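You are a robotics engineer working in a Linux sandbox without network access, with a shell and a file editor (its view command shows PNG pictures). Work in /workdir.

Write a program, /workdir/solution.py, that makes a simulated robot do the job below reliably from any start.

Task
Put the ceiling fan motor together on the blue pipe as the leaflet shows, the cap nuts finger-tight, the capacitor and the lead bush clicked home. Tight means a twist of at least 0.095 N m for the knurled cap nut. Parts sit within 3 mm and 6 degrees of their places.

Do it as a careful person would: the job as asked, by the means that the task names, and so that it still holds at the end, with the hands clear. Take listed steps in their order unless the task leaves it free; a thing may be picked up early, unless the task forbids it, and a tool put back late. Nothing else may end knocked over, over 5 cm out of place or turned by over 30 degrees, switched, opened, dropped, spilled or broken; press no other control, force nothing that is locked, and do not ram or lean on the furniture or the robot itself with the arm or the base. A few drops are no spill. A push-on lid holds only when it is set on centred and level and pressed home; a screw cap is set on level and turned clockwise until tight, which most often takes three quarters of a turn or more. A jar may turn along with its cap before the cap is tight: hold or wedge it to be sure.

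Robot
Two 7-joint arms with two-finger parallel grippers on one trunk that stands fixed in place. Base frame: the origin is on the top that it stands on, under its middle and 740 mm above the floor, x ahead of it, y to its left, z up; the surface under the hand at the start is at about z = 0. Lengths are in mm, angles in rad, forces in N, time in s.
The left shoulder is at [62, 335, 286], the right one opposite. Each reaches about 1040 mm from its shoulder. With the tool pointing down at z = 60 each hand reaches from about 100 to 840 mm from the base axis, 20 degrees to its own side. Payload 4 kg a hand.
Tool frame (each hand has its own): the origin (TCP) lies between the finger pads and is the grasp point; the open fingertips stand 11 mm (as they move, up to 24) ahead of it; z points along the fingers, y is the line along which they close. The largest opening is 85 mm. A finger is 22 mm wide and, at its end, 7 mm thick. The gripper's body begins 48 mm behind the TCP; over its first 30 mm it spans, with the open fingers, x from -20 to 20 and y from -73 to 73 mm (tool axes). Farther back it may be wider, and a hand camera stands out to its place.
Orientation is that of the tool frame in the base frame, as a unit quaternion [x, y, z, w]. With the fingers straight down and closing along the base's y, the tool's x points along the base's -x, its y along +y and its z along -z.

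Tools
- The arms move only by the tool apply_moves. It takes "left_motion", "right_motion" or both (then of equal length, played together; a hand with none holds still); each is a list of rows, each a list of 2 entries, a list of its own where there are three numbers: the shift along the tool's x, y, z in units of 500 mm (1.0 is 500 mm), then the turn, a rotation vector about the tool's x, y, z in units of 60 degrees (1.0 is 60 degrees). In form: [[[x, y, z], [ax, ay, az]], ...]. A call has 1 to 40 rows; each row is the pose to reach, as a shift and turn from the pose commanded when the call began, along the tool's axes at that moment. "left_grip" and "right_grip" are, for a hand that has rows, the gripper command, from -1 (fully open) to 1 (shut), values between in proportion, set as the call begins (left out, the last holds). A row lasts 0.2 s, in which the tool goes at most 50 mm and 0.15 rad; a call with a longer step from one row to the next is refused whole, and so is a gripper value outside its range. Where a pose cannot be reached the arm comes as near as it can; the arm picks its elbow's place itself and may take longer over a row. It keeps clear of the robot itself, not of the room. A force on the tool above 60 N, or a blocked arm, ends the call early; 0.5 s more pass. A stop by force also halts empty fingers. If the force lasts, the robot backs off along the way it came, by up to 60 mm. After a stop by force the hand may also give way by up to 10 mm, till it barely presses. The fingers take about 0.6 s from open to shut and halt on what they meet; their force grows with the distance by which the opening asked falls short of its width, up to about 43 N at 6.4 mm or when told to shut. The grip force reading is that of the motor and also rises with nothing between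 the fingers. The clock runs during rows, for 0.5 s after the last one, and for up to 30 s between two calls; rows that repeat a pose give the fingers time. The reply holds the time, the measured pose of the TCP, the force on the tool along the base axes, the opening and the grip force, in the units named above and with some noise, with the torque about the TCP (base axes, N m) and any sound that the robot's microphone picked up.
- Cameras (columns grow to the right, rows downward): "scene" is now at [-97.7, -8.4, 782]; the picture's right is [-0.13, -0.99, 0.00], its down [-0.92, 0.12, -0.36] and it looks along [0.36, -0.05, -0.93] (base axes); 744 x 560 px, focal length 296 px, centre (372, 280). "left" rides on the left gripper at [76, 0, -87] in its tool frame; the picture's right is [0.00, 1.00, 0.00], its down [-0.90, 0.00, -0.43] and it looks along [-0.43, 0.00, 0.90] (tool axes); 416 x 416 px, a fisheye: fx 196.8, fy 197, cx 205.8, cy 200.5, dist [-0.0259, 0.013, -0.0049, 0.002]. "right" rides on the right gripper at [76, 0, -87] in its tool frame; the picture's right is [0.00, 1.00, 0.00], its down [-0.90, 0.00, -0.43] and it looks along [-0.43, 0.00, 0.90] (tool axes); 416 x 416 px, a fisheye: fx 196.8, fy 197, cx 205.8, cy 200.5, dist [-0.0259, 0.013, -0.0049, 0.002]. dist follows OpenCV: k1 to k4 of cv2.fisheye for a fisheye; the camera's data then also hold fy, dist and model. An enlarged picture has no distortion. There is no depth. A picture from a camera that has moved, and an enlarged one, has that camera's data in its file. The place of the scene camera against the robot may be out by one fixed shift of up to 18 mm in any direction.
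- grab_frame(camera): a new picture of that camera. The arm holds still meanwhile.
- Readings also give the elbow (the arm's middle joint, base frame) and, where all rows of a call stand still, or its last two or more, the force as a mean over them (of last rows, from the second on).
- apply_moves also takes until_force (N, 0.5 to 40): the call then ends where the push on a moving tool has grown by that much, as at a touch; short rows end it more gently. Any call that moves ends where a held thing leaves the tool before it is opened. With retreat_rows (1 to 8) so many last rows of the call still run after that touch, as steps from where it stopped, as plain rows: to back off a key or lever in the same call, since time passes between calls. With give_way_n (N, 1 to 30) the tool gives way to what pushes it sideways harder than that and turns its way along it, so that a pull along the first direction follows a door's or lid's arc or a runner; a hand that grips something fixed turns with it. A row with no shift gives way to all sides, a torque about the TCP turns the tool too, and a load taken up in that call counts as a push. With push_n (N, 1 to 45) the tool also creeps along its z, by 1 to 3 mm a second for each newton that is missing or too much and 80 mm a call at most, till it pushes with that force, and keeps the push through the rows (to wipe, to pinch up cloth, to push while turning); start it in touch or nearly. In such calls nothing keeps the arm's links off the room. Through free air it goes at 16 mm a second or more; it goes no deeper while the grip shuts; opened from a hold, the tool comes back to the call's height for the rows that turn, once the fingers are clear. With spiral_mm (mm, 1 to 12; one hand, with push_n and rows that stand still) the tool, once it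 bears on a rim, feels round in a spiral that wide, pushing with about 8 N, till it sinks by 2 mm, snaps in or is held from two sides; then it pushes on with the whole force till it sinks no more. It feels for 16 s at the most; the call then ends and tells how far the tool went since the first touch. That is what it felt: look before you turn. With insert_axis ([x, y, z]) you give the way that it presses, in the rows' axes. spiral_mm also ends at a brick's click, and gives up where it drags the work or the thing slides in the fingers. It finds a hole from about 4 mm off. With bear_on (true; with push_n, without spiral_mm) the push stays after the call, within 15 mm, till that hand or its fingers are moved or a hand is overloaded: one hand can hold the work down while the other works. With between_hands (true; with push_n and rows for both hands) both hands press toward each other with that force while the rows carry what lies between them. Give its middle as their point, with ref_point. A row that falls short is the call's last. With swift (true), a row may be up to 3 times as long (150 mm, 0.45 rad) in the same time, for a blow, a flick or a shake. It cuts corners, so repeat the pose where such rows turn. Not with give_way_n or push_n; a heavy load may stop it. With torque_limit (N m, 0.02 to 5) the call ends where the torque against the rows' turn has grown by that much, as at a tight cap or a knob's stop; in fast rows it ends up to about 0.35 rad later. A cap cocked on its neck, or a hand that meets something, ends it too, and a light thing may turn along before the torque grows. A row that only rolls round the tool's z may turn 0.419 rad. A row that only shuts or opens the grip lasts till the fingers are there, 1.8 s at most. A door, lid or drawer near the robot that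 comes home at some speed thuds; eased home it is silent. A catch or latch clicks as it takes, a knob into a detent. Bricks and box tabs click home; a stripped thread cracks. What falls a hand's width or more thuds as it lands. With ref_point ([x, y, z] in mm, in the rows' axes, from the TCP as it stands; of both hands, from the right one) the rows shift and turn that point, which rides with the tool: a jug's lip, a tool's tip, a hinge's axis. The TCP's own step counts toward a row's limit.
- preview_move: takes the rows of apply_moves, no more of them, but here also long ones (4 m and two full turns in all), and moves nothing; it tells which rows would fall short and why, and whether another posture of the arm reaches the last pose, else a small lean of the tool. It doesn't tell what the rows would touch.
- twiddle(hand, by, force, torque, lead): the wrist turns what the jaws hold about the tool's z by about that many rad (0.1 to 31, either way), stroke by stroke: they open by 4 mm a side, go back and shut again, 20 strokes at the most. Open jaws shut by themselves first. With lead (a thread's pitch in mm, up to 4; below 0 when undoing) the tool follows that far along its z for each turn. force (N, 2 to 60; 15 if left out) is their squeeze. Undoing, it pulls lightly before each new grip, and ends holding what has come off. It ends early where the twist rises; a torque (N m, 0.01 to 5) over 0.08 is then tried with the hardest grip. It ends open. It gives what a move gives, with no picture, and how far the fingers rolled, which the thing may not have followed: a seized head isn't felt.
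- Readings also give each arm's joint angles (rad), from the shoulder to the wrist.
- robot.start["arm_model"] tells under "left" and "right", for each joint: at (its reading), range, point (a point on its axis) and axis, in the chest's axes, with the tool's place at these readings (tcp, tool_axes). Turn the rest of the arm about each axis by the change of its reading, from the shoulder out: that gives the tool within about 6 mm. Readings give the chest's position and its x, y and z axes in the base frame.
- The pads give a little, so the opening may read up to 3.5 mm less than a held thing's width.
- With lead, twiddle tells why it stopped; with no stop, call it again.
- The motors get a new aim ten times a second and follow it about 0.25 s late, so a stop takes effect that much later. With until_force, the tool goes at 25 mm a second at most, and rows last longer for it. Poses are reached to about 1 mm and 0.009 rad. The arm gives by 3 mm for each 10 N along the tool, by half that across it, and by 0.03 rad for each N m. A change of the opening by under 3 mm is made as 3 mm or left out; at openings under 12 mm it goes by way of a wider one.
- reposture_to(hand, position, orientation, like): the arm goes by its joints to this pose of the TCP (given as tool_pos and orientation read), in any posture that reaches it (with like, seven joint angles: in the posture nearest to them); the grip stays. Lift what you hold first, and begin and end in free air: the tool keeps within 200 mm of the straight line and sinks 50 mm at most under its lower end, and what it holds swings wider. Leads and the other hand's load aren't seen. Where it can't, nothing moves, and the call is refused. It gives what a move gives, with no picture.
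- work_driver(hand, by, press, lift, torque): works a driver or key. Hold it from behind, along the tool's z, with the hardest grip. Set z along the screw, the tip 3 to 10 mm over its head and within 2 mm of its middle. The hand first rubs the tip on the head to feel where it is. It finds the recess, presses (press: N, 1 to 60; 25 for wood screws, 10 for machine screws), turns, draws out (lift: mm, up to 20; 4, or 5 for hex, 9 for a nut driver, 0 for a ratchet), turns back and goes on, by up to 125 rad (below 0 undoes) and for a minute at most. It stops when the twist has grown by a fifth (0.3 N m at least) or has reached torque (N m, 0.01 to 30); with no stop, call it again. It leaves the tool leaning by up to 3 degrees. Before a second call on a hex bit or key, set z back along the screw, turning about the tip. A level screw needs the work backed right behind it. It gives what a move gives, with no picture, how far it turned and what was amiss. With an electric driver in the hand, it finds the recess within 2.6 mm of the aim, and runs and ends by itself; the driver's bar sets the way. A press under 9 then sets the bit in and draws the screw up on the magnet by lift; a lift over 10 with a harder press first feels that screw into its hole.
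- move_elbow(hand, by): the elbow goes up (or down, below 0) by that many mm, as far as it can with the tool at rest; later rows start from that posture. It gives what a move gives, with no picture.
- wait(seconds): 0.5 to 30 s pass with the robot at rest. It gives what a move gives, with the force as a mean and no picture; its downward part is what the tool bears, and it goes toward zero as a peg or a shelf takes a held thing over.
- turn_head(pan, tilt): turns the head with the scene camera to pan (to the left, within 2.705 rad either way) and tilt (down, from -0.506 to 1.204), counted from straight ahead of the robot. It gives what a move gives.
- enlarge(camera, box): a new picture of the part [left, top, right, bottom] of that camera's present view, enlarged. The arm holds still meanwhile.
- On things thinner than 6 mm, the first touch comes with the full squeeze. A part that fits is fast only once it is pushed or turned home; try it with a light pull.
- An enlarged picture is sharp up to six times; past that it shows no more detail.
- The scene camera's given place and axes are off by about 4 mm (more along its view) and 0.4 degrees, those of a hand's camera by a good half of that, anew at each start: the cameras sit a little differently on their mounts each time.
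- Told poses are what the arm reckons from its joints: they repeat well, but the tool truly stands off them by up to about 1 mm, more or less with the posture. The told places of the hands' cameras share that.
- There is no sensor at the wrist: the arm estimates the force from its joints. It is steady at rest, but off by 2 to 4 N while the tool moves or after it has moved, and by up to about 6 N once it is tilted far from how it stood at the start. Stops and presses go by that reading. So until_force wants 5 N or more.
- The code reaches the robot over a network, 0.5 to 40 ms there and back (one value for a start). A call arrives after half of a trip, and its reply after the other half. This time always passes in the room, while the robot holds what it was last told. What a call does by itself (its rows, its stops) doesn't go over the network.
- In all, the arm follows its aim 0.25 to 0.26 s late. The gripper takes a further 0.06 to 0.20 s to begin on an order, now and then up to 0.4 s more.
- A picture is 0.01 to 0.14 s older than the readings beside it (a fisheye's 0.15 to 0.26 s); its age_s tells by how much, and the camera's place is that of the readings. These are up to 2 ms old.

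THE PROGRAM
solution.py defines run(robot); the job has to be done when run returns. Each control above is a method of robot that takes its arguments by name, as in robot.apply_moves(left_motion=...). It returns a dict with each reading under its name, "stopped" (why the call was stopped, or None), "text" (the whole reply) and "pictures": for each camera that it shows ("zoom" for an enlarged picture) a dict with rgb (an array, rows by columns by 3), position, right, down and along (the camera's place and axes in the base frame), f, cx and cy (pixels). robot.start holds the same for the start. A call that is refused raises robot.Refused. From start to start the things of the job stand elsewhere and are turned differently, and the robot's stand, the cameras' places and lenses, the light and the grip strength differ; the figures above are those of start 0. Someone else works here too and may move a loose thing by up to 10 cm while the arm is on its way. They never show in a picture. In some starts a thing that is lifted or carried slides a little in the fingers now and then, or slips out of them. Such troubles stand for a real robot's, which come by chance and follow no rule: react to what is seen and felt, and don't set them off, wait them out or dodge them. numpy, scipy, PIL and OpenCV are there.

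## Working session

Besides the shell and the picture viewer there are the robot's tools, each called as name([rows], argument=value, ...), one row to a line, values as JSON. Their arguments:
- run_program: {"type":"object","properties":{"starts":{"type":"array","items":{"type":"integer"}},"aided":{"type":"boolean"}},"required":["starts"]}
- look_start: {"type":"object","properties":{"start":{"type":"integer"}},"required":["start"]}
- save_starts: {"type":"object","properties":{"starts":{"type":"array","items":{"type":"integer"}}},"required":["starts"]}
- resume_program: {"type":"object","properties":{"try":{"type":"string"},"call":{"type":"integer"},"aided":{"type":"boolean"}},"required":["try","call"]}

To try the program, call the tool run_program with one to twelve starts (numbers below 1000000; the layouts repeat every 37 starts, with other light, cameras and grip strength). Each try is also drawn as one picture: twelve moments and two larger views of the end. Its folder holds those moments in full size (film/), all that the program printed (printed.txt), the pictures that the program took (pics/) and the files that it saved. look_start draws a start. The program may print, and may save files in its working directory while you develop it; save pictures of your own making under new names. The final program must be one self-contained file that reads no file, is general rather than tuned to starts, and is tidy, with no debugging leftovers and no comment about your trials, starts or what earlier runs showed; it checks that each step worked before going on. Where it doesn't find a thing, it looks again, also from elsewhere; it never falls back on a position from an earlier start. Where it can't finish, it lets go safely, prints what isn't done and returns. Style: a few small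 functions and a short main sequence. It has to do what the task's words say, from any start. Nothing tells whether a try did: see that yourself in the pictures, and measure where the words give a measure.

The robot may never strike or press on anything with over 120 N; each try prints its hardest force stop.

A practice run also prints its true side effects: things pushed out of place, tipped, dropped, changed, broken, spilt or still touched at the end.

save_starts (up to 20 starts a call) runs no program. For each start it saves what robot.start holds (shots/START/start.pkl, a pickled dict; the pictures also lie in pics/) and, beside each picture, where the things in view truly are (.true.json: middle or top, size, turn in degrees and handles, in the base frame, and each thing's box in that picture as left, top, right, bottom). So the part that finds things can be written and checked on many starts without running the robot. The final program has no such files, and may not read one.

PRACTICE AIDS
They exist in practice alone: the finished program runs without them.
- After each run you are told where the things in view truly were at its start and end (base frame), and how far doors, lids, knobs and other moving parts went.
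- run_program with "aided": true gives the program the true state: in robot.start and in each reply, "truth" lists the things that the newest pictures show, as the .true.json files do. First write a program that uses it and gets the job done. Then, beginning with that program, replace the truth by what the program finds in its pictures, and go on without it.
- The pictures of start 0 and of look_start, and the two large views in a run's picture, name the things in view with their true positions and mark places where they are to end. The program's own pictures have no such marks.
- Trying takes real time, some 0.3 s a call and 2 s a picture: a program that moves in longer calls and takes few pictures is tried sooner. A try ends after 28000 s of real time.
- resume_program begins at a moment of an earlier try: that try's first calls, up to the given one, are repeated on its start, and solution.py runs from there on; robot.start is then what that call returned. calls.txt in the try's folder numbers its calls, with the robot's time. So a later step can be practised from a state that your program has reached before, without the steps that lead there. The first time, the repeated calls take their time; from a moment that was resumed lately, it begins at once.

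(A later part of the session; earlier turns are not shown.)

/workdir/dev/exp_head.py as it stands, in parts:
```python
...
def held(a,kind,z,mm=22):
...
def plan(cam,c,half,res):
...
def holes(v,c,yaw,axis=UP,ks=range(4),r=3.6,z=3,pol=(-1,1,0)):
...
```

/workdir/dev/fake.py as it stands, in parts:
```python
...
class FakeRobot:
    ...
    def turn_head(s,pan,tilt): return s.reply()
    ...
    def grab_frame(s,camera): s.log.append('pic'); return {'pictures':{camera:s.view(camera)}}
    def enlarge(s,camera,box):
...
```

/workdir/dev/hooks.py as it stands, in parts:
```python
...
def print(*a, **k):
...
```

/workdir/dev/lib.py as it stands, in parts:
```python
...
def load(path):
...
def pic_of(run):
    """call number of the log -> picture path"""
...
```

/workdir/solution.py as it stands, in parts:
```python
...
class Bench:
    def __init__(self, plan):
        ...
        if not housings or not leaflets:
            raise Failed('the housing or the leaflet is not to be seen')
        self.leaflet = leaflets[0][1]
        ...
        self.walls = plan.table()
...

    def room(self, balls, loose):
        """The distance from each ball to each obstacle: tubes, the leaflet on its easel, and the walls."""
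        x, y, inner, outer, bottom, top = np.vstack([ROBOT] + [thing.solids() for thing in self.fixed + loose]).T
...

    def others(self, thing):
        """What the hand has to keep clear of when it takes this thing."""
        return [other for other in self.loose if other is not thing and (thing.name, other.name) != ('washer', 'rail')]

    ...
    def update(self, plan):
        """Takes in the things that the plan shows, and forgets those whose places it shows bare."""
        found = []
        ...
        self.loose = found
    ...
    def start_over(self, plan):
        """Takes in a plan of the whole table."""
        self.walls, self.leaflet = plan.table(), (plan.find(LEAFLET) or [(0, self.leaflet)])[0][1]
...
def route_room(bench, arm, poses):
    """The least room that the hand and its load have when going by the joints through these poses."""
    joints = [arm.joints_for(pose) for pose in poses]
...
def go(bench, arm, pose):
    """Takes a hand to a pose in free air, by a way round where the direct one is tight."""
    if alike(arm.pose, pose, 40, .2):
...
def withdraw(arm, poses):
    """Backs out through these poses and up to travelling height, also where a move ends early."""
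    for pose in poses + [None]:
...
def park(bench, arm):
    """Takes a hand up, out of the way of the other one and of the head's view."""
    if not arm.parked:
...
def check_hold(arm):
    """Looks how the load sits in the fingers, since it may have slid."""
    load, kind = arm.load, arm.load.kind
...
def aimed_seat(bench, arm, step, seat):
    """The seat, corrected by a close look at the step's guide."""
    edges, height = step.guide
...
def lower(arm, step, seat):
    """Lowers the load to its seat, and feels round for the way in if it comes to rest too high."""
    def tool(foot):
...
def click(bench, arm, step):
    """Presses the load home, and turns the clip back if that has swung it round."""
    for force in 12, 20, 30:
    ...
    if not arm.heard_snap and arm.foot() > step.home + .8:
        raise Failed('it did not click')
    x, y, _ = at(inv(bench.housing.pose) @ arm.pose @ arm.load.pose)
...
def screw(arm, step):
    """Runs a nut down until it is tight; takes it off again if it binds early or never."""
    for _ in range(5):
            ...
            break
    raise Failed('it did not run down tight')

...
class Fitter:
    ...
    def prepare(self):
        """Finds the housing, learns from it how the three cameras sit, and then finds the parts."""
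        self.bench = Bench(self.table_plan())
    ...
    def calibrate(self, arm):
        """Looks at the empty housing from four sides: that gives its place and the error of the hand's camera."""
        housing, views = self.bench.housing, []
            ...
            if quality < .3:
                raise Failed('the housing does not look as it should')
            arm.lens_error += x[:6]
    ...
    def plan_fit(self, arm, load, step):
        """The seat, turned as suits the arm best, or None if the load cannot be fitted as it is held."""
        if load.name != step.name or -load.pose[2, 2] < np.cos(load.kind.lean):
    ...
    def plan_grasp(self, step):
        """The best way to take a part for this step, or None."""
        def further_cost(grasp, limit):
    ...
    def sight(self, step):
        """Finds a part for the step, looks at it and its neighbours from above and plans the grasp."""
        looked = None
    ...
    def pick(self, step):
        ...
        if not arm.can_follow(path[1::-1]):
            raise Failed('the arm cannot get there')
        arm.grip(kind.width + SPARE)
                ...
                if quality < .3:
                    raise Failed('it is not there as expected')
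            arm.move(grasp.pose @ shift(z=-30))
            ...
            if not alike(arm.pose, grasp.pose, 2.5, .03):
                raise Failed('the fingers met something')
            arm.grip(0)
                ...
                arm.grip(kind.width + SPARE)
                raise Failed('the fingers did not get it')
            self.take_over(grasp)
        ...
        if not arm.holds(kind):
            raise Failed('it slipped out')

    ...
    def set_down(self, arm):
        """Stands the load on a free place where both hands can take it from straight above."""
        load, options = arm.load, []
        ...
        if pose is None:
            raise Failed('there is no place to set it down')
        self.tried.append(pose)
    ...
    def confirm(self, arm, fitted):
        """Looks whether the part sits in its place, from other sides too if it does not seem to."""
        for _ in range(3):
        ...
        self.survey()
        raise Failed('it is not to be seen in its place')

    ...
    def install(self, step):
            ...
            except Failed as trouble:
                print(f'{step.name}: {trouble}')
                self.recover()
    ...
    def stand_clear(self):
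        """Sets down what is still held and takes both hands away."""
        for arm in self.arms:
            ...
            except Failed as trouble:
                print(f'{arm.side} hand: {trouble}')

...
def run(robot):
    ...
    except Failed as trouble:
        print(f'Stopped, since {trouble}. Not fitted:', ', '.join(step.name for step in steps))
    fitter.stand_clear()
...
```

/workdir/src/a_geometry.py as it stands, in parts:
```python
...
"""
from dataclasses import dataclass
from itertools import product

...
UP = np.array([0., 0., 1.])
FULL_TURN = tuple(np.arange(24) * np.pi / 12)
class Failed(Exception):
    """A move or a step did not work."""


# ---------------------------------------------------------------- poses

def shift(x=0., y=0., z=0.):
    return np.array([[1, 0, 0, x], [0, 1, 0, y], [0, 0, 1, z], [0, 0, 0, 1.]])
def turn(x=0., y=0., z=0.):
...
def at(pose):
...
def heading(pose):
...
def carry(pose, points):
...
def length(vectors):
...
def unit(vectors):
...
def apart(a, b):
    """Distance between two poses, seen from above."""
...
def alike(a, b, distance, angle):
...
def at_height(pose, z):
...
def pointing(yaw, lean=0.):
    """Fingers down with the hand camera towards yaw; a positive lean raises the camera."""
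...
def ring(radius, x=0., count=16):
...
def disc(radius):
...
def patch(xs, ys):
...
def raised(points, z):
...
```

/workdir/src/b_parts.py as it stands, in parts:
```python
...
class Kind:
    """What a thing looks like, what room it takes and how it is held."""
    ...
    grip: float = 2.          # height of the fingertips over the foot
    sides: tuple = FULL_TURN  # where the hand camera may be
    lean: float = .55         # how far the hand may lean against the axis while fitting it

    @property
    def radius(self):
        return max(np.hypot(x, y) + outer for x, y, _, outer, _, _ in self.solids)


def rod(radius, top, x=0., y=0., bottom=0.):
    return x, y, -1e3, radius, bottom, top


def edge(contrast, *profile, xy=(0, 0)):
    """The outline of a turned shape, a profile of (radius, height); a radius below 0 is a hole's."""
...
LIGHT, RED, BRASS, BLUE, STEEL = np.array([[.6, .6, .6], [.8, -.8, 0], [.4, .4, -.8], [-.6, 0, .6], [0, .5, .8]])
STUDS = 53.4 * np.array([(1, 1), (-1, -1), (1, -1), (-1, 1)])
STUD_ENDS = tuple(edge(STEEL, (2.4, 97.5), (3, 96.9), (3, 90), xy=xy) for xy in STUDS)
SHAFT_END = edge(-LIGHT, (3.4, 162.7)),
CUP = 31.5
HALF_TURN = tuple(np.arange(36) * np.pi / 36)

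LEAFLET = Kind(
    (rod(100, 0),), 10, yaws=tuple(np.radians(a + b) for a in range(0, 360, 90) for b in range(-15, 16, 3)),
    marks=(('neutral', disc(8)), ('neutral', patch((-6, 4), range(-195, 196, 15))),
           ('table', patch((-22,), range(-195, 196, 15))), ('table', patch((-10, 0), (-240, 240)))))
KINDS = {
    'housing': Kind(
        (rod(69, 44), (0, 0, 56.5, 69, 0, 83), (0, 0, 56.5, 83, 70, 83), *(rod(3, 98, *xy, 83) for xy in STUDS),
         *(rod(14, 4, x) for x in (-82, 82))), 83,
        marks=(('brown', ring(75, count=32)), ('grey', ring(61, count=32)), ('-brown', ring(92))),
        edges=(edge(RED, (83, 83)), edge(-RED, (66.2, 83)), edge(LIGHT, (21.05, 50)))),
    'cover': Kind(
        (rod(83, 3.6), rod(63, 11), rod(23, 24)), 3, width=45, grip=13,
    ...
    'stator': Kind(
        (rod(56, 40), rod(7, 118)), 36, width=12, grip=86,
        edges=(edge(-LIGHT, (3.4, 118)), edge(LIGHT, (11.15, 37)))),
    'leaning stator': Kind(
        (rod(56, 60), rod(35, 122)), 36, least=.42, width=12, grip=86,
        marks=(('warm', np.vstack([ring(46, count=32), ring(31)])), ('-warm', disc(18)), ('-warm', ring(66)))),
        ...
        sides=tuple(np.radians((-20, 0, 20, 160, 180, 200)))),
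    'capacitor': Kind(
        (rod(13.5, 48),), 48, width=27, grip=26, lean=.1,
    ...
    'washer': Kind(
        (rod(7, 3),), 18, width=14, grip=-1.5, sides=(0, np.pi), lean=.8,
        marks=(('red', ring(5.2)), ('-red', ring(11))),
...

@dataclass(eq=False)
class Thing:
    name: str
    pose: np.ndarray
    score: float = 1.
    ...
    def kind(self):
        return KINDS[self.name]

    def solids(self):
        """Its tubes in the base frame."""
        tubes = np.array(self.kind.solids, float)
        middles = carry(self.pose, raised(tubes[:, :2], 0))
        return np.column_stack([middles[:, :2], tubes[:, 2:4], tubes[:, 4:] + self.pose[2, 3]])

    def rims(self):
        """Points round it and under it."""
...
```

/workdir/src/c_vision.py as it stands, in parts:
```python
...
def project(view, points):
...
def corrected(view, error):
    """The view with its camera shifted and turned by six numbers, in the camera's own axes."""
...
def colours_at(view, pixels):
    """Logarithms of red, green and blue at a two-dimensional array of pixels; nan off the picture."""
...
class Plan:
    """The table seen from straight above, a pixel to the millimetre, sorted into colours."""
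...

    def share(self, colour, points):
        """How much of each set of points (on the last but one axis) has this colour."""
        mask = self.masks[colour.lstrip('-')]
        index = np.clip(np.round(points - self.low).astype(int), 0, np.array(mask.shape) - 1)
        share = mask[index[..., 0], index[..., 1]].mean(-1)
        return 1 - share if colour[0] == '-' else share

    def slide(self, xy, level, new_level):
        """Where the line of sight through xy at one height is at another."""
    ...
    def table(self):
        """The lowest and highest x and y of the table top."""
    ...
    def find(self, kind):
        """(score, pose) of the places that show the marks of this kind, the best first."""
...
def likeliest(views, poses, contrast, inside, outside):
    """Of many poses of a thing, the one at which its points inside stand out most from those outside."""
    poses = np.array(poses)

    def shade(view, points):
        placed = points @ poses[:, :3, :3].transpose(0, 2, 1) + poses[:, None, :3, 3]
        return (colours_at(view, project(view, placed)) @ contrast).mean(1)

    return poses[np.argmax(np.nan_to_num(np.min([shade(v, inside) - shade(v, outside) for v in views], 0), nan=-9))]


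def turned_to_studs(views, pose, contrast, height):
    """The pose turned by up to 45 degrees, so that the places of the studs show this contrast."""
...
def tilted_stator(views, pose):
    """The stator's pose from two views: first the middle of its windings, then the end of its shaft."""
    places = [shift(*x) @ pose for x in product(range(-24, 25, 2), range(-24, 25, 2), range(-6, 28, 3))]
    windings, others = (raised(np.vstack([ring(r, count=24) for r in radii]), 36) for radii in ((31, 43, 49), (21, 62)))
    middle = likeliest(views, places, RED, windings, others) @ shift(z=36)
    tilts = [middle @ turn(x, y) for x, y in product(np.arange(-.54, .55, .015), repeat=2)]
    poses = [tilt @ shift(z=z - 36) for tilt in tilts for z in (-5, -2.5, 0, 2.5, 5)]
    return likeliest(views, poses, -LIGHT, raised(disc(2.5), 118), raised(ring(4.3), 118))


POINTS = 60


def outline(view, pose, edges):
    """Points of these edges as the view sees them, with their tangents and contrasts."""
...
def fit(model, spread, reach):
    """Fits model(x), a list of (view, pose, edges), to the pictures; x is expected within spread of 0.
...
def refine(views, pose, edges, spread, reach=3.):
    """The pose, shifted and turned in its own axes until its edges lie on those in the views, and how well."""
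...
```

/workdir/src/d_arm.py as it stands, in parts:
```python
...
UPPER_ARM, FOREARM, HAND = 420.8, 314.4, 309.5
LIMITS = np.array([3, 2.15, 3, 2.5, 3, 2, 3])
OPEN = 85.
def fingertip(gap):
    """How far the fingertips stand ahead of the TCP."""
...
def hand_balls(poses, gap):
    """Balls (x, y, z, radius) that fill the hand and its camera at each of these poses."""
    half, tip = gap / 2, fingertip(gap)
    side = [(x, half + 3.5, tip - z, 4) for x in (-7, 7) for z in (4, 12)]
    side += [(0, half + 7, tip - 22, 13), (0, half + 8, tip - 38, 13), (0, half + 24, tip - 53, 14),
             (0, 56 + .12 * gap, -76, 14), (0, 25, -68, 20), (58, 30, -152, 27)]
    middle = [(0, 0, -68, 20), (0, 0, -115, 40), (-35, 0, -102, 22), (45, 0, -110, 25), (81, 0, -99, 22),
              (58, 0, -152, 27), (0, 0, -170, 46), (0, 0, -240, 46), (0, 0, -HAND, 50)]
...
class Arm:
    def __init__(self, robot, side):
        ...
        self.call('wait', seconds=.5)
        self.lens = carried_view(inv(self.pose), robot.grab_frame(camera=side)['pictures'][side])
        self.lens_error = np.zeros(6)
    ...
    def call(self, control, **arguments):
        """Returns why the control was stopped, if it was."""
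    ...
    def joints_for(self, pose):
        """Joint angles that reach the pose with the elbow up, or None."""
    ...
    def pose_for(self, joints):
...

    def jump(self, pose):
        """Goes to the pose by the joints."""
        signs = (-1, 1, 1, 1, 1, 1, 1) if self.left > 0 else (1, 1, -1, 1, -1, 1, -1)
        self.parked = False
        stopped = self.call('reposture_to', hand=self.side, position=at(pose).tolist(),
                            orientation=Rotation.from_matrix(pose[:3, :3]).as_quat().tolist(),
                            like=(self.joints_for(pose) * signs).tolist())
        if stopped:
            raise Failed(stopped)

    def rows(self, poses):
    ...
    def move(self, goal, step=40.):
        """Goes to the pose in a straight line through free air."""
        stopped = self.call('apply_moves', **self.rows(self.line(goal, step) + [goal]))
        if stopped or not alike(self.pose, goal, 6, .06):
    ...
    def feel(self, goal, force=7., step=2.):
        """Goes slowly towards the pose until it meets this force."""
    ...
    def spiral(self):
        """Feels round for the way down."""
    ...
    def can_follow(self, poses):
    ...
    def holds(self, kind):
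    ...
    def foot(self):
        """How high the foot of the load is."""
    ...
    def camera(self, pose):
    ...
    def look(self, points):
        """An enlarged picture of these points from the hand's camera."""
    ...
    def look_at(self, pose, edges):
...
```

```bash
cd /workdir; cp -r src /tmp/src_old; python3 - <<'E'
import re
def sub(path, old, new, count=1):
    s=open(path).read(); assert s.count(old)>=1, (path, old); assert count!=1 or s.count(old)==1, ('many', path, old); open(path,'w').write(s.replace(old,new))
A,B,C,D,E_,F,G=['src/'+n for n in ('a_geometry.py','b_parts.py','c_vision.py','d_arm.py','e_bench.py','f_steps.py','g_shop.py')]
sub(A,"from dataclasses import dataclass\n","from dataclasses import dataclass, replace\n")
sub(A,'''    """A move or a step did not work."""
''','''    """A move or a step did not work."""


class Missing(Failed):
    """No part was found that can be taken."""
''')
# ---- parts
sub(B,'''    sides: tuple = FULL_TURN  # where the hand camera may be
''','''    sides: tuple = FULL_TURN  # where the hand camera may be
    leans: tuple = (0, .17, -.17, .35, -.35, .52, -.52, .75, -.75)
''')
sub(B,'''    @property
    def radius(self):
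        return max(np.hypot(x, y) + outer for x, y, _, outer, _, _ in self.solids)
''','''    @property
    def radius(self):
        return max(np.hypot(x, y) + outer for x, y, _, outer, _, _ in self.solids)

    @property
    def height(self):
        return max(solid[-1] for solid in self.solids)
''')
sub(B,'''STUDS = 53.4''','''PIPE = np.array([-.8, .3, .5])
STUDS = 53.4''')
sub(B,'''STUD_ENDS = tuple(edge(STEEL, (2.4, 97.5), (3, 96.9), (3, 90), xy=xy) for xy in STUDS)
SHAFT_END = edge(-LIGHT, (3.4, 162.7)),
CUP = 31.5
''','''STUD_ENDS = tuple(edge(STEEL, (2.4, 59.5), (3, 58.9), (3, 52), xy=xy) for xy in STUDS)
ON_PIPE = 38.    # height of the housing's foot
CUP = 31.5       # from the shaft to the cup of the clip
''')
sub(B,'''    'housing': Kind(
        (rod(69, 44), (0, 0, 56.5, 69, 0, 83), (0, 0, 56.5, 83, 70, 83), *(rod(3, 98, *xy, 83) for xy in STUDS),
         *(rod(14, 4, x) for x in (-82, 82))), 83,
        marks=(('brown', ring(75, count=32)), ('grey', ring(61, count=32)), ('-brown', ring(92))),
        edges=(edge(RED, (83, 83)), edge(-RED, (66.2, 83)), edge(LIGHT, (21.05, 50)))),
''','''    'pipe': Kind(
        ((0, 0, 59.5, 69.5, 0, 48.5), *(rod(14, 4, x) for x in (-82, 82))), 48.5,
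        edges=(edge(PIPE, (69.5, 0), (69.5, 48.5)), edge(-LIGHT, (59.5, 48.5)), edge(-PIPE, (-59.5, 0), (-59.5, 48.5)))),
    'housing': Kind(
        (rod(69, 6), (0, 0, 56.5, 69, 0, 45), (0, 0, 56.5, 83, 32, 45), *(rod(3, 60, *xy, 45) for xy in STUDS)), 45,
        width=42, grip=7, leans=(0,),
        marks=(('brown', ring(75, count=32)), ('grey', ring(61, count=32)), ('-brown', ring(92))),
        edges=(edge(RED, (83, 45)), edge(-RED, (66.2, 45)), edge(LIGHT, (21.05, 12)))),
''')
sub(B,"(rod(56, 40), rod(7, 118)), 36, width=12, grip=86,","(rod(56, 40), rod(7, 118)), 36, width=12, grip=74,")
sub(B,"least=.42, width=12, grip=86,","least=.42, width=12, grip=74,")
sub(B,"18, width=14, grip=-1.5,","18, width=14, grip=-4,")
sub(B,'''

@dataclass(eq=False)
class Thing:''','''HOUSING_ON_PIPE = replace(KINDS['housing'], level=ON_PIPE + KINDS['housing'].level)


@dataclass(eq=False)
class Thing:''')
sub(B,'''        return KINDS[self.name]
''','''        return KINDS[self.name]

    @property
    def part(self):
        """Its name, however it lies."""
        return self.name.replace('lying ', '').replace('leaning ', '')
''')
# ---- vision
sub(C,'''    """Of many poses of a thing, the one at which its points inside stand out most from those outside."""
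    poses = np.array(poses)

    def shade(view, points):
        placed = points @ poses[:, :3, :3].transpose(0, 2, 1) + poses[:, None, :3, 3]
        return (colours_at(view, project(view, placed)) @ contrast).mean(1)

    return poses[np.argmax(np.nan_to_num(np.min([shade(v, inside) - shade(v, outside) for v in views], 0), nan=-9))]
''','''    """Of many poses of a thing, the one at which its points inside stand out most evenly from those outside."""
    poses = np.array(poses)

    def shades(view, points):
        placed = points @ poses[:, :3, :3].transpose(0, 2, 1) + poses[:, None, :3, 3]
        return colours_at(view, project(view, placed)) @ contrast

    pairs = [(shades(view, inside), shades(view, outside)) for view in views]
    clearness = np.min([(a.mean(1) - b.mean(1)) / (a.std(1) + b.std(1) + .2) for a, b in pairs], 0)
    return poses[np.argmax(np.nan_to_num(clearness, nan=-9))]
''')
sub(C,'''    places = [shift(*x) @ pose for x in product(range(-24, 25, 2), range(-24, 25, 2), range(-6, 28, 3))]
    windings, others = (raised(np.vstack([ring(r, count=24) for r in radii]), 36) for radii in ((31, 43, 49), (21, 62)))
    middle = likeliest(views, places, RED, windings, others) @ shift(z=36)
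    tilts = [middle @ turn(x, y) for x, y in product(np.arange(-.54, .55, .015), repeat=2)]
    poses = [tilt @ shift(z=z - 36) for tilt in tilts for z in (-5, -2.5, 0, 2.5, 5)]
    return likeliest(views, poses, -LIGHT, raised(disc(2.5), 118), raised(ring(4.3), 118))
''','''    windings, others = (raised(np.vstack([ring(r, count=24) for r in radii]), 36) for radii in ((31, 43, 49), (21, 62)))
    for step, tilt in (2, .015), (.75, .005):
        places = [shift(x, y, z) @ pose for x, y, z in step * np.array(list(product(range(-12, 13), repeat=3)))]
        middle = likeliest(views, places, RED, windings, others) @ shift(z=36)
        tilts = [middle @ turn(x, y) for x, y in product(tilt * np.arange(-36, 37), repeat=2)]
        poses = [tilted @ shift(z=z - 36) for tilted in tilts for z in (-6, -3, 0, 3, 6)]
        pose = likeliest(views, poses, -LIGHT, raised(disc(2.5), 118), raised(ring(4.6), 118))
    return pose
''')
# ---- arm
sub(D,'''    side = [(x, half + 3.5, tip - z, 4) for x in (-7, 7) for z in (4, 12)]
    side += [(0, half + 7, tip - 22, 13), (0, half + 8, tip - 38, 13), (0, half + 24, tip - 53, 14),
             (0, 56 + .12 * gap, -76, 14), (0, 25, -68, 20), (58, 30, -152, 27)]
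''','''    finger = (7.3, 3.5, 4, 3.7), (7.3, 3.5, 12, 3.7), (5, 7, 23, 7), (5, 8, 35, 7), (5, 16, 44, 8), (5, 23.5, 53, 8)
    side = [(way * x, half + y, tip - z, radius) for x, y, z, radius in finger for way in (-1, 1)]
    side += [(0, 56 + .12 * gap, -76, 14), (0, 25, -68, 20), (58, 30, -152, 27)]
''')
E
cat > /tmp/st3.py <<'E'
exec(open('/workdir/dev/lib.py').read())
for run,views,xy,p,q in pickle.load(open('/tmp/stator.pkl','rb')):
    t=time.time(); b=tilted_stator(views,shift(*xy)); f,q2=refine(views, b, KINDS['stator'].edges, (2, 2, 2, .03, .03, 0), 4)
    print(run,views[0]['id'],'q %.2f tilt %.0f -> %.0f z %.0f  %.1fs'%(q2,np.degrees(np.arccos(b[2,2])),np.degrees(np.arccos(f[2,2])),f[2,3],time.time()-t))
# studs and cover holes with the new score
for run in '016_start0','016_start4','016_start9','016_start16':
    P=pic_of(run)
    for f in pickle.load(open(f'runs/{run}/fits.pkl','rb')):
        V=lambda:[dict(v,rgb=load(P[v['id']])['rgb']) for v,p,e in f['after']]
        if f['who']=='calibrate' and len(f['after'][0][2])==4:
            p=f['after'][0][1]; print(run,'studs',[round(np.degrees(heading(inv(p)@turned_to_studs(vs,p@turn(z=.3),STEEL,97))),1) for vs in (V(),V()[:1],V()[1:2])])
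        if f['who']=='study' and f['step']=='cover':
            p=turned_to_studs(V(),f['after'][0][1],-RED,2); print(run,'cover',np.degrees(heading(p)).round(1),refine(V(),p,KINDS['cover'].edges,(1,1,0,0,0,.03))[1].round(2))
E
python3 /tmp/st3.py; grep -h 'sight.*cover' runs/016*/log.txt | cut -c1-100
```

```text
 154    282 sight left cover [394.7 238.4 0.0 | tilt 0.0 yaw 2.9] tool [394.7 238.4 34.8 | tilt 0.0 
 196    334 sight right cover [773.7 -103.2 0.0 | tilt 0.0 yaw -10.4] tool [769.8 -103.5 37.2 | tiltTraceback (most recent call last):
  File "/tmp/st3.py", line 1, in <module>
    exec(open('/workdir/dev/lib.py').read())
    ~~~~^^^^^^^^^^^^^^^^^^^^^^^^^^^^^^^^^^^^
  File "<string>", line 4, in <module>
  File "/workdir/src/f_steps.py", line 19, in <module>
    FLANGE, SHAFT = (KINDS['housing'].edges + STUD_ENDS, 0), (SHAFT_END, 0)
                                                              ^^^^^^^^^
NameError: name 'SHAFT_END' is not defined
```

```bash
cd /workdir; cat > src/e_bench.py <<'E'
# ---------------------------------------------------------------- what is known of the table

ROBOT = np.array([rod(52, 75), rod(34, 135, 36, bottom=100), rod(35, 200, -10), rod(40, 400, -45, bottom=200),
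                  rod(52, 340, 60, 330), rod(52, 340, 60, -330)])


class Bench:
    def __init__(self, plan):
        housings, leaflets = plan.find(HOUSING_ON_PIPE), plan.find(LEAFLET)
        if not housings or not leaflets:
            raise Failed('the housing or the leaflet is not to be seen')
        self.leaflet, self.walls = leaflets[0][1], plan.table()
        self.set_site(housings[0][1] @ turn(z=np.round(heading(self.leaflet) / (np.pi / 2) - 1) * np.pi / 2))
        self.loose = []
        self.unseen = self.spots = np.zeros((0, 2))
        self.clearance = np.zeros(0)

    def set_site(self, pose):
        """Notes where the empty housing stands on the pipe; its x is towards the right of the leaflet."""
        self.site, self.housing = at_height(pose, 0), Thing('housing', at_height(pose, ON_PIPE))
        self.fixed = [Thing('pipe', self.site), self.housing]

    def room(self, balls, loose):
        """The distance from each ball to each obstacle: tubes, the leaflet on its easel, and the walls."""
        x, y, inner, outer, bottom, top = np.vstack([ROBOT] + [thing.solids() for thing in self.fixed + loose]).T
        radial = np.hypot(balls[:, :1] - x, balls[:, 1:2] - y)
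        side, level = np.maximum(inner - radial, radial - outer), np.maximum(bottom - balls[:, 2:3], balls[:, 2:3] - top)
        tubes = np.where((side > 0) & (level > 0), np.hypot(side, level), np.maximum(side, level))
        x, y, z = carry(inv(self.leaflet), balls[:, :3]).T
        leaflet = np.max([.5 * z - .866 * (x + 16), abs(y) - 222, z - 268, x - 190], 0)
        walls = np.minimum(balls[:, :2] - self.walls[0] + (100, 0), self.walls[1] - balls[:, :2]).min(1)
        return np.column_stack([tubes, leaflet, np.where(balls[:, 2] > 30, walls, 999)]) - balls[:, 3:]

    def room_at(self, places, height, loose):
        return self.room(raised(raised(places, height), 0), loose).min(1)

    def others(self, thing):
        """What the hand has to keep clear of when it takes this thing."""
        return [other for other in self.loose if other is not thing and (thing.name, other.name) != ('washer', 'rail')]

    def hidden(self, eye, point, loose):
        line = point + (eye - point) * np.linspace(.1, 1, 120)[:, None] ** 2
        return self.room(raised(line, 0), loose)[:, :-1].min() < 0

    def update(self, plan):
        """Takes in the things that the plan shows, and forgets those whose places it shows bare."""
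        found = []
        for name, kind in KINDS.items():
            for score, pose in plan.find(kind) if kind.marks else ():
                mark = at(pose) + kind.level * UP
                if not self.hidden(plan.eye, mark, found) and self.room(raised([mark], 4), found).min() > 0:
                    found.append(self.settled(Thing(name, pose, score), plan, found + self.loose))
        self.loose = found + [
            old for old in self.loose if not any(new.stands_for(old) for new in found)
            and plan.share('table', plan.slide(at(old.pose)[:2], old.kind.level, plan.LEVEL) + disc(old.kind.radius)) < .9]
        self.unseen = self.unseen[plan.share('table', plan.slide(self.unseen, 0, plan.LEVEL)[:, None] + disc(6)) < .6]

    def settled(self, thing, plan, known):
        """The thing at its height: the housing may be on the pipe, and a washer on the ridge of its rail."""
        xy = at(thing.pose)[:2]
        if thing.name == 'housing':
            on_pipe = shift(*plan.slide(xy, thing.kind.level, HOUSING_ON_PIPE.level), ON_PIPE)
            thing.pose = (on_pipe if apart(on_pipe, self.site) < 40 else thing.pose) @ turn(z=heading(self.site))
        if thing.name == 'washer':
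            rails = [rail for rail in known if rail.name == 'rail'
                     and (abs(carry(inv(rail.pose), np.append(xy, 0))[:2]) < (90, 12)).all()]
            thing.pose = (shift(*xy, 15) @ turn(z=heading(rails[0].pose)) if rails
                          else shift(*plan.slide(xy, thing.kind.level, 3)))
        return thing

    def start_over(self, plan):
        """Takes in a plan of the whole table."""
        self.walls, self.leaflet = plan.table(), (plan.find(LEAFLET) or [(0, self.leaflet)])[0][1]
        cells, self.spots = (patch(*(np.arange(low + 20, high - 15, step) for low, high in self.walls.T)) for step in (10, 25))
        x, y, _ = carry(inv(self.leaflet), raised(cells, 0)).T
        self.unseen = cells[((x < -25) | (abs(y) > 240)) & (self.room(raised(raised(cells, 2), 0), [])[:, :len(ROBOT)].min(1) > 15)]
        self.update(plan)
        sure = [thing for thing in self.loose if thing.score > .65 or thing.kind.radius > 20]
        self.unseen = self.unseen[(self.room_at(self.unseen, 2, sure) > 7) & (self.room_at(self.unseen, 40, []) > 0)]
        self.clearance = plan.clearance(self.spots)

    def hiding_place(self):
        """Places that no camera has seen, the middle of them first; wide ones near the housing are likeliest."""
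        near = length(self.unseen[:, None] - self.unseen) < 70
        best = np.argmax(np.minimum(near.sum(1), 50) - length(self.unseen - at(self.site)[:2]) / 8)
        others = self.unseen[near[best]]
        return np.vstack([self.unseen[best], others[::1 + len(others) // 8]])

    def mark_seen(self, eye, middle):
        distances = length(self.unseen - middle)
        self.unseen = self.unseen[[d > 125 or self.hidden(eye, np.append(xy, 5), self.loose)
                                   for xy, d in zip(self.unseen, distances)]]

    def free_spots(self, radius):
        """(cost, xy) of the best bare places for a thing this big."""
        room = np.min([self.clearance, *(self.room_at(self.spots, z, self.loose) for z in (2, 40))], 0) - radius
        away = length(self.spots - at(self.site)[:2]) - radius
        costs = np.where((room > 8) & (away > 120), away / 60 + np.maximum(50 - room, 0) / 4, np.inf)
        return [(costs[i], self.spots[i]) for i in np.argsort(costs)[:80] if costs[i] < np.inf]

    def lacks(self, names):
        """Whether fewer parts are known than this list names."""
        return any(sum(thing.part == name for thing in self.loose) < names.count(name) for name in names)

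    def in_the_way(self, name):
        """The parts that may crowd the one of this name, or cover it if it is not known, the likeliest first."""
        wanted = [thing for thing in self.loose if thing.part == name]
        others = [thing for thing in self.loose if thing.kind.width and thing.part != name]
        if not wanted:
            return sorted((thing for thing in others if thing.kind.radius > 50), key=lambda thing: thing.kind.radius)
        gaps = {thing: apart(thing.pose, wanted[0].pose) - thing.kind.radius for thing in others}
        return sorted((thing for thing in others if gaps[thing] < 70), key=gaps.get)


E
cat > src/f_steps.py <<'E'
# ---------------------------------------------------------------- the steps of the leaflet

@dataclass(eq=False)
class Step:
    """Heights are those of the part's foot; xy and the guide are in the frame of the site."""
    name: str
    home: float = 0.          # where it ends
    held: float = 0.          # where it comes to rest in the fingers
    entry: float = 0.         # where it can first meet something
    guide: tuple = ()         # edges to aim it by, and their height
    xy: tuple = (0., 0.)
    yaws: tuple = FULL_TURN   # the headings it may have
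    slack: float = 2.         # how much higher it may seem to rest
    finish: str = ''
    aside: Thing = None       # instead of all that: this thing is to be moved to a free place

    def seat(self, site, yaw):
        return site @ shift(*self.xy, self.home) @ turn(z=yaw)

    def takes(self, thing):
        return thing.part == self.name and (not self.aside or apart(thing.pose, self.aside.pose) < thing.kind.radius + 25)


FLANGE, SHAFT = (KINDS['housing'].edges + STUD_ENDS, ON_PIPE), (KINDS['stator'].edges[:1], 44.7)
HOUSING = Step('housing', ON_PIPE, ON_PIPE, 49, (KINDS['pipe'].edges, 0), yaws=(0.,), slack=3)
STEPS = (
    Step('black bearing', 44, 46.5, 98, FLANGE),
    Step('stator', 45, 45, 98, (KINDS['black bearing'].edges, 44), slack=5),
    Step('spacer', 82, 91, 163, SHAFT, slack=5),
    Step('blue bearing', 91, 92.5, 163, SHAFT, slack=5),
    Step('cover', 83, 83, 163, FLANGE, yaws=FULL_TURN[::6], slack=3),
    *(Step('washer', 86.6, 91, 98, ((end,), ON_PIPE), xy, slack=3) for xy, end in zip(STUDS, STUD_ENDS)),
    *(Step('nut', 90, 96, 98, ((end,), ON_PIPE), xy, finish='screw') for xy, end in zip(STUDS, STUD_ENDS)),
    Step('clip', 111, 111, 163, SHAFT, yaws=(0.,)),
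    Step('capacitor', 114, 118.8, 163, (KINDS['clip'].edges, 111), (CUP, 0), finish='click'),
    Step('bush', 153, 153.8, 163, SHAFT, finish='click'))
SMALL_PARTS = [step.name for step in STEPS if KINDS[step.name].radius < 50 and step.name != 'washer']


# ---------------------------------------------------------------- choosing how to go about it

CLEAR = 190.    # fingertips and loads travel at this height
SPARE = 12.     # the fingers open this much wider than the part


@dataclass
class Grasp:
    arm: Arm
    thing: Thing       # as it is known on the table
    part: Thing        # as it will be held: a lying capacitor may be taken as one that is to stand
    grip: np.ndarray   # the tool in the part's frame
    firm: bool         # if not, it is by the edge of the pads, and only good for getting the part out of a corner

    @property
    def pose(self):
        return self.part.pose @ self.grip

    @property
    def gap(self):
        return self.part.kind.width + (SPARE if self.firm else SPARE / 2)

    @property
    def load(self):
        return Thing(self.part.name.replace('leaning ', ''), inv(self.grip))


def grip_pose(kind, side, lean, depth, inset):
    """The tool in the frame of a part; the lower corner of the fingertips is this high and this far off the axis."""
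    tips = shift(np.sign(lean) * (11 * np.cos(lean) - inset), 0, depth + 11 * abs(np.sin(lean)))
    return turn(z=side) @ tips @ pointing(0, lean) @ shift(z=-fingertip(kind.width))


def ways_to_hold(thing):
    """(cost, part, grip, firm) of each way to take a thing."""
    kind, lying = thing.kind, thing.name == 'lying capacitor'
    depth = max(kind.grip, .5 - thing.pose[2, 3])
    for side, lean in product(kind.sides, kind.leans):
        inset = min(11 * np.cos(lean), 2.5 / max(np.tan(abs(lean)), 1e-6))
        cost = 15 * lying + 2 * (lean != 0) + 12 * lean ** 2 * (1 + 3 * (depth > kind.grip))
        yield cost, thing, grip_pose(kind, side, lean, depth, inset), True
    for side, lean in product(kind.sides * (kind.radius < 50 and kind.grip > 0), (.17, .26, .35, -.17, -.26, -.35)):
        yield 25 + 15 * lying, thing, grip_pose(kind, side, lean, 1, 17), False
    for end, lean in product((0, np.pi) * lying, (1.13, .96, .8)):
        part = Thing('capacitor', thing.pose @ turn(z=end) @ shift(-24, 0, 13.5) @ turn(y=np.pi / 2))
        yield 5 * (1.13 - lean), part, shift(z=24) @ pointing(0, lean) @ shift(z=5.5 - fingertip(27)), True


def lifted(pose, load=None):
    """The pose raised until the fingertips and the load are at travelling height."""
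    lowest = min(carry(pose, (0, 0, 24))[2], (pose @ load.pose)[2, 3] if load else np.inf)
    return shift(z=max(0, CLEAR - lowest)) @ pose


def way_to_pick(grasp):
    """The grasp, the pose from which it is aimed, and the one above that."""
    hover = grasp.pose @ shift(z=-60)
    return [grasp.pose, hover, lifted(hover, grasp.load)]


def way_to_fit(seat, step, load):
    """The pose with the load at rest, one over it, one from which the guide is seen past the load, and one above."""
    rest, over = (at_height(seat, z) @ inv(load.pose) for z in (step.held, step.entry + 25))
    aside = shift(*unit(over[:2, 0]) * -(load.kind.solids[0][3] + 15)) @ over
    return [rest, over, aside, lifted(aside, load)]


def between(path, count=5):
    return [shift(*(at(b) - at(a)) * t) @ a for a, b in zip(path, path[1:]) for t in np.arange(count) / count] + path[-1:]


def load_balls(poses, load):
    return raised(np.vstack([Thing(load.name, pose @ load.pose).rims() for pose in poses]), 0)


def crowding(bench, balls, loose):
    """A cost for coming near things; infinite on touching one."""
    room = bench.room(balls, loose).min(0)
    return np.inf if room.min() < -1.5 else .15 * (np.maximum(12 - room, 0) ** 2).sum()


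def path_cost(bench, arm, path, gap, loose):
    """What speaks against taking the hand through these poses, the last of them first; infinite if it cannot."""
    joints = [arm.joints_for(pose) for pose in path]
    if any(q is None or (abs(q) > LIMITS).any() for q in joints):
        return np.inf
    balls = hand_balls(between(path), gap)
    if (balls[:, 2] - 1.2 * balls[:, 3]).min() < -1.5:
        return np.inf
    now = None if arm.parked else arm.joints_for(arm.pose)
    strain = max(0, (np.abs(joints) - LIMITS + .3).max()) + max(0, .55 - min(q[3] for q in joints))
    cost = crowding(bench, balls, loose) + 20 * strain + 10 * max(0, np.ptp(joints, axis=0).max() - .9)
    if joints[-1][0] * arm.left > 1.2:
        swing = hand_balls([arm.swung(path[-1], share) for share in np.arange(.3, 1, .1)], gap)
        cost += 4 + min(30, crowding(bench, swing + (0, 0, 0, 10), []))
    return cost + (3 if now is None else .3 * abs(joints[-1] - now).max()) + .2 * abs(joints[0][6])


def cheapest(options, further_cost):
    """The best of the (cost, option) pairs once the further cost is added, or None."""
    best, least = None, np.inf
    for cost, option in sorted(options, key=lambda pair: pair[0]):
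        if cost >= least:
            break
        cost += further_cost(option, least - cost)
        if cost < least:
            best, least = option, cost
    return best


E
python3 - <<'E'
def sub(path, old, new):
    s=open(path).read(); assert s.count(old)==1, (s.count(old), path, old); open(path,'w').write(s.replace(old,new))
B,C,D=['src/'+n for n in ('b_parts.py','c_vision.py','d_arm.py')]
sub(B,'''    def solids(self):''','''    def stands_for(self, old):
        """Whether this is a new sight of an old thing."""
        distance = apart(self.pose, old.pose)
        return distance < old.kind.radius + 15 if self.part == old.part else distance < 8 and 'rail' not in (self.name, old.name)

    def solids(self):''')
sub(C,'''        mask = self.masks[colour.lstrip('-')]
        index = np.clip(np.round(points - self.low).astype(int), 0, np.array(mask.shape) - 1)
        share = mask[index[..., 0], index[..., 1]].mean(-1)
        return 1 - share if colour[0] == '-' else share
''','''        share = self.read(self.masks[colour.lstrip('-')], points).mean(-1)
        return 1 - share if colour[0] == '-' else share

    def clearance(self, points):
        """How far each point is from all that is not bare table."""
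        bare = cv2.blur(self.masks['table'], (7, 7)) > .5
        return self.read(cv2.distanceTransform(bare.astype(np.uint8), cv2.DIST_L2, 3), points)
''')
sub(C,'''    def share(self, colour, points):''','''    def read(self, image, points):
        index = np.clip(np.round(points - self.low).astype(int), 0, np.array(image.shape) - 1)
        return image[index[..., 0], index[..., 1]]

    def share(self, colour, points):''')
sub(D,'''    def jump(self, pose):
        """Goes to the pose by the joints."""
        signs = (-1, 1, 1, 1, 1, 1, 1) if self.left > 0 else (1, 1, -1, 1, -1, 1, -1)
        self.parked = False
        stopped = self.call('reposture_to', hand=self.side, position=at(pose).tolist(),
                            orientation=Rotation.from_matrix(pose[:3, :3]).as_quat().tolist(),
                            like=(self.joints_for(pose) * signs).tolist())
        if stopped:
            raise Failed(stopped)
''','''    def swung(self, pose, share):
        """The pose swung round the shoulder, from straight ahead (share 0) to where it is (share 1)."""
        x, y, _ = at(pose) - HAND * pose[:3, 2] - self.shoulder
        return shift(*self.shoulder) @ turn(z=(share - 1) * np.arctan2(y, x)) @ shift(*-self.shoulder) @ pose

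    def jump(self, pose):
        """Goes to the pose by the joints, and back again if it meets something."""
        signs = (-1, 1, 1, 1, 1, 1, 1) if self.left > 0 else (1, 1, -1, 1, -1, 1, -1)
        joints, start = self.joints_for(pose), self.pose
        if joints is None:
            raise Failed('the arm cannot get there')
        self.parked = False
        stopped = self.reposture(pose, like=(joints * signs).tolist())
        if stopped and 'left the tool' not in stopped:
            self.reposture(start)
        if stopped:
            raise Failed(stopped)

    def reposture(self, pose, **like):
        return self.call('reposture_to', hand=self.side, position=at(pose).tolist(),
                         orientation=Rotation.from_matrix(pose[:3, :3]).as_quat().tolist(), **like)
''')
E
cat > src/g_shop.py <<'E'
# ---------------------------------------------------------------- getting about

def porch(arm):
    return shift(330, 330 * arm.left, 340) @ pointing(0)


def route_room(bench, arm, poses):
    """The least room that the hand and its load have when going by the joints through these poses."""
    joints = [arm.joints_for(pose) for pose in poses]
    if any(q is None for q in joints):
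        return -np.inf
    passed = [arm.pose_for(a + (b - a) * t) for a, b in zip(joints, joints[1:]) for t in np.linspace(0, 1, 25)]
    balls = np.vstack([hand_balls(passed, arm.gap)] + ([load_balls(passed, arm.load)] if arm.load else []))
    return min(bench.room(balls, bench.loose).min(), (balls[:, 2] - balls[:, 3]).min() - 40)


def go(bench, arm, pose):
    """Takes a hand to a pose in free air, by a way round where the direct one is tight."""
    if alike(arm.pose, pose, 40, .2):
        return arm.move(pose)
    withdraw(arm, [])
    middle = shift(330, 120 * arm.left, 340) @ pointing(-.66 * arm.left)
    above, ahead = [shift(z=90) @ arm.pose, shift(z=90) @ pose], [arm.swung(arm.pose, 0), arm.swung(pose, 0)]
    routes = [[], above[:1], above[1:], [middle], [porch(arm)], ahead[:1], ahead[1:], above, [above[0], middle, above[1]],
              [ahead[0], middle], [middle, ahead[1]]]
    best = cheapest(enumerate(routes), lambda route, _: 10 * max(0, 20 - route_room(bench, arm, [arm.pose, *route, pose])))
    for point in (best or []) + [pose]:
        arm.jump(point)


def withdraw(arm, poses):
    """Backs out through these poses and up to travelling height, also where a move ends early."""
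    for pose in poses + [None]:
        for _ in range(2):
            goal = lifted(arm.pose, arm.load) if pose is None else pose
            if not alike(arm.pose, goal, 6, .06):
                arm.call('apply_moves', **arm.rows(arm.line(goal, 40 if pose is None else 20) + [goal]))


def park(bench, arm):
    """Takes a hand up, out of the way of the other one and of the head's view."""
    if not arm.parked:
        go(bench, arm, porch(arm)) if bench else arm.jump(porch(arm))
        arm.jump(shift(550, 330 * arm.left, 620) @ pointing(0, 1.3))
        arm.parked = True


def viewpoint(bench, arms, points, shunned=None):
    """An arm and a pose that aim its camera at the first point and show the others, well away from a shunned place."""
    options = []
    for arm, yaw, lean in product(arms, FULL_TURN[::2], (0, -.35, .245, .7)):
        tool = shift(z=CLEAR + 25) @ pointing(yaw, lean)
        eye, sight = arm.camera(tool)['position'], tool[:3, :3] @ (-.25, 0, 1)
        pose = shift(*(points[0] - eye - sight * (points[0, 2] - eye[2]) / sight[2])) @ tool
        if shunned is None or length(arm.camera(pose)['position'] - shunned) > 100:
            options.append((6 * lean ** 2, (arm, pose)))

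    def further_cost(option, limit):
        arm, pose = option
        cost, eye = path_cost(bench, arm, [pose], OPEN, bench.loose), arm.camera(pose)['position']
        return cost + (cost < limit and 16 * np.mean([bench.hidden(eye, point, bench.loose) for point in points]))

    return cheapest(options, further_cost)


def round_about(point, radius):
    return point + raised(np.vstack([(0, 0), ring(radius, count=6)]), 0)


# ---------------------------------------------------------------- measuring and fitting one part

def check_hold(arm):
    """Looks how the load sits in the fingers, since it may have slid."""
    load, kind = arm.load, arm.load.kind
    sunk = [shift(*arm.pose[2, :3] * -depth) @ load.pose for depth in np.arange(0, min(25, kind.height - kind.grip), 3)]
    view = arm.look(np.vstack([outline(arm.camera(arm.pose), arm.pose @ pose, kind.edges)[0] for pose in sunk]))
    pivot, rim = shift(*carry(load.pose, (kind.grip + 5) * UP)), raised(ring(kind.solids[0][3]), 0)

    def measure(pose, spread=(.7, .2, .3, .005, .015, .02), reach=2.5):
        def slid(x):
            return pivot @ shift(*x[:3]) @ turn(*x[3:5]) @ inv(pivot) @ pose @ turn(z=x[5])

        x, quality = fit(lambda x: [(view, arm.pose @ slid(x), kind.edges)], spread, reach)
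        return quality, length(carry(slid(x), rim) - carry(load.pose, rim)).max(), slid(x)

    quality, moved, pose = measure(load.pose)
    if quality < .6 or moved > 1.5:
        others = [measure(load.pose, (4, .3, 4, .005, .08, .08), 6), *map(measure, sunk[1:])]
        quality, moved, pose = max((quality + .1 * (moved < 1.5), moved, pose), *others, key=lambda result: result[0])
    if quality > .25 and moved > .8:
        load.pose = pose


def aimed_seat(bench, arm, step, seat):
    """The seat, corrected by a close look at the step's guide."""
    edges, height = step.guide
    expected = bench.site @ shift(z=height)
    found, quality = refine([arm.look_at(expected, edges)], expected, edges, (1.5, 1.5, .2, 0, 0, .03))
    return found @ inv(expected) @ seat if quality > .2 else seat


def lower(arm, step, seat):
    """Lowers the load to its seat, and feels round for the way in if it comes to rest too high."""
    def tool(foot):
        return at_height(seat, foot) @ inv(arm.load.pose)

    arm.heard_snap, highest = False, step.held + step.slack
    arm.move(tool(step.entry + 25))
    arm.move(tool(step.entry + 4))
    arm.feel(tool(step.held - 2.5))
    if arm.foot() > highest:
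        check_hold(arm)
    for _ in range(2):
        if arm.foot() > highest:
            arm.spiral()
            if arm.foot() > step.held:
                arm.feel(shift(z=step.held - 2.5 - arm.foot()) @ arm.pose)
    if arm.foot() > highest or not arm.holds(arm.load.kind):
        raise Failed('it did not go down into its place')


def click(bench, arm, step):
    """Presses the load home, and turns the clip back if that has swung it round."""
    for force in 12, 20, 30:
        if not arm.heard_snap:
            arm.feel(shift(z=-16) @ arm.pose, force, 1)
    if not arm.heard_snap and arm.foot() > step.home + .8:
        raise Failed('it did not click')
    x, y, _ = at(inv(bench.site) @ arm.pose @ arm.load.pose)
    if step.name == 'capacitor' and abs(y) > 1.2:
        arm.move(bench.site @ turn(z=-np.arctan2(y, x)) @ inv(bench.site) @ arm.pose)


def screw(arm, step):
    """Runs a nut down until it is tight; takes it off again if it binds early or never."""
    for _ in range(5):
        stopped = arm.call('twiddle', hand=arm.side, by=25, force=15, torque=.15, lead=.8)
        if stopped:
            break
    if stopped and 'torque' in stopped and arm.foot() < step.home + 2.5:
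        return
    for _ in range(4):
        arm.call('twiddle', hand=arm.side, by=-25, force=30, lead=-.8)
        arm.grip(0)
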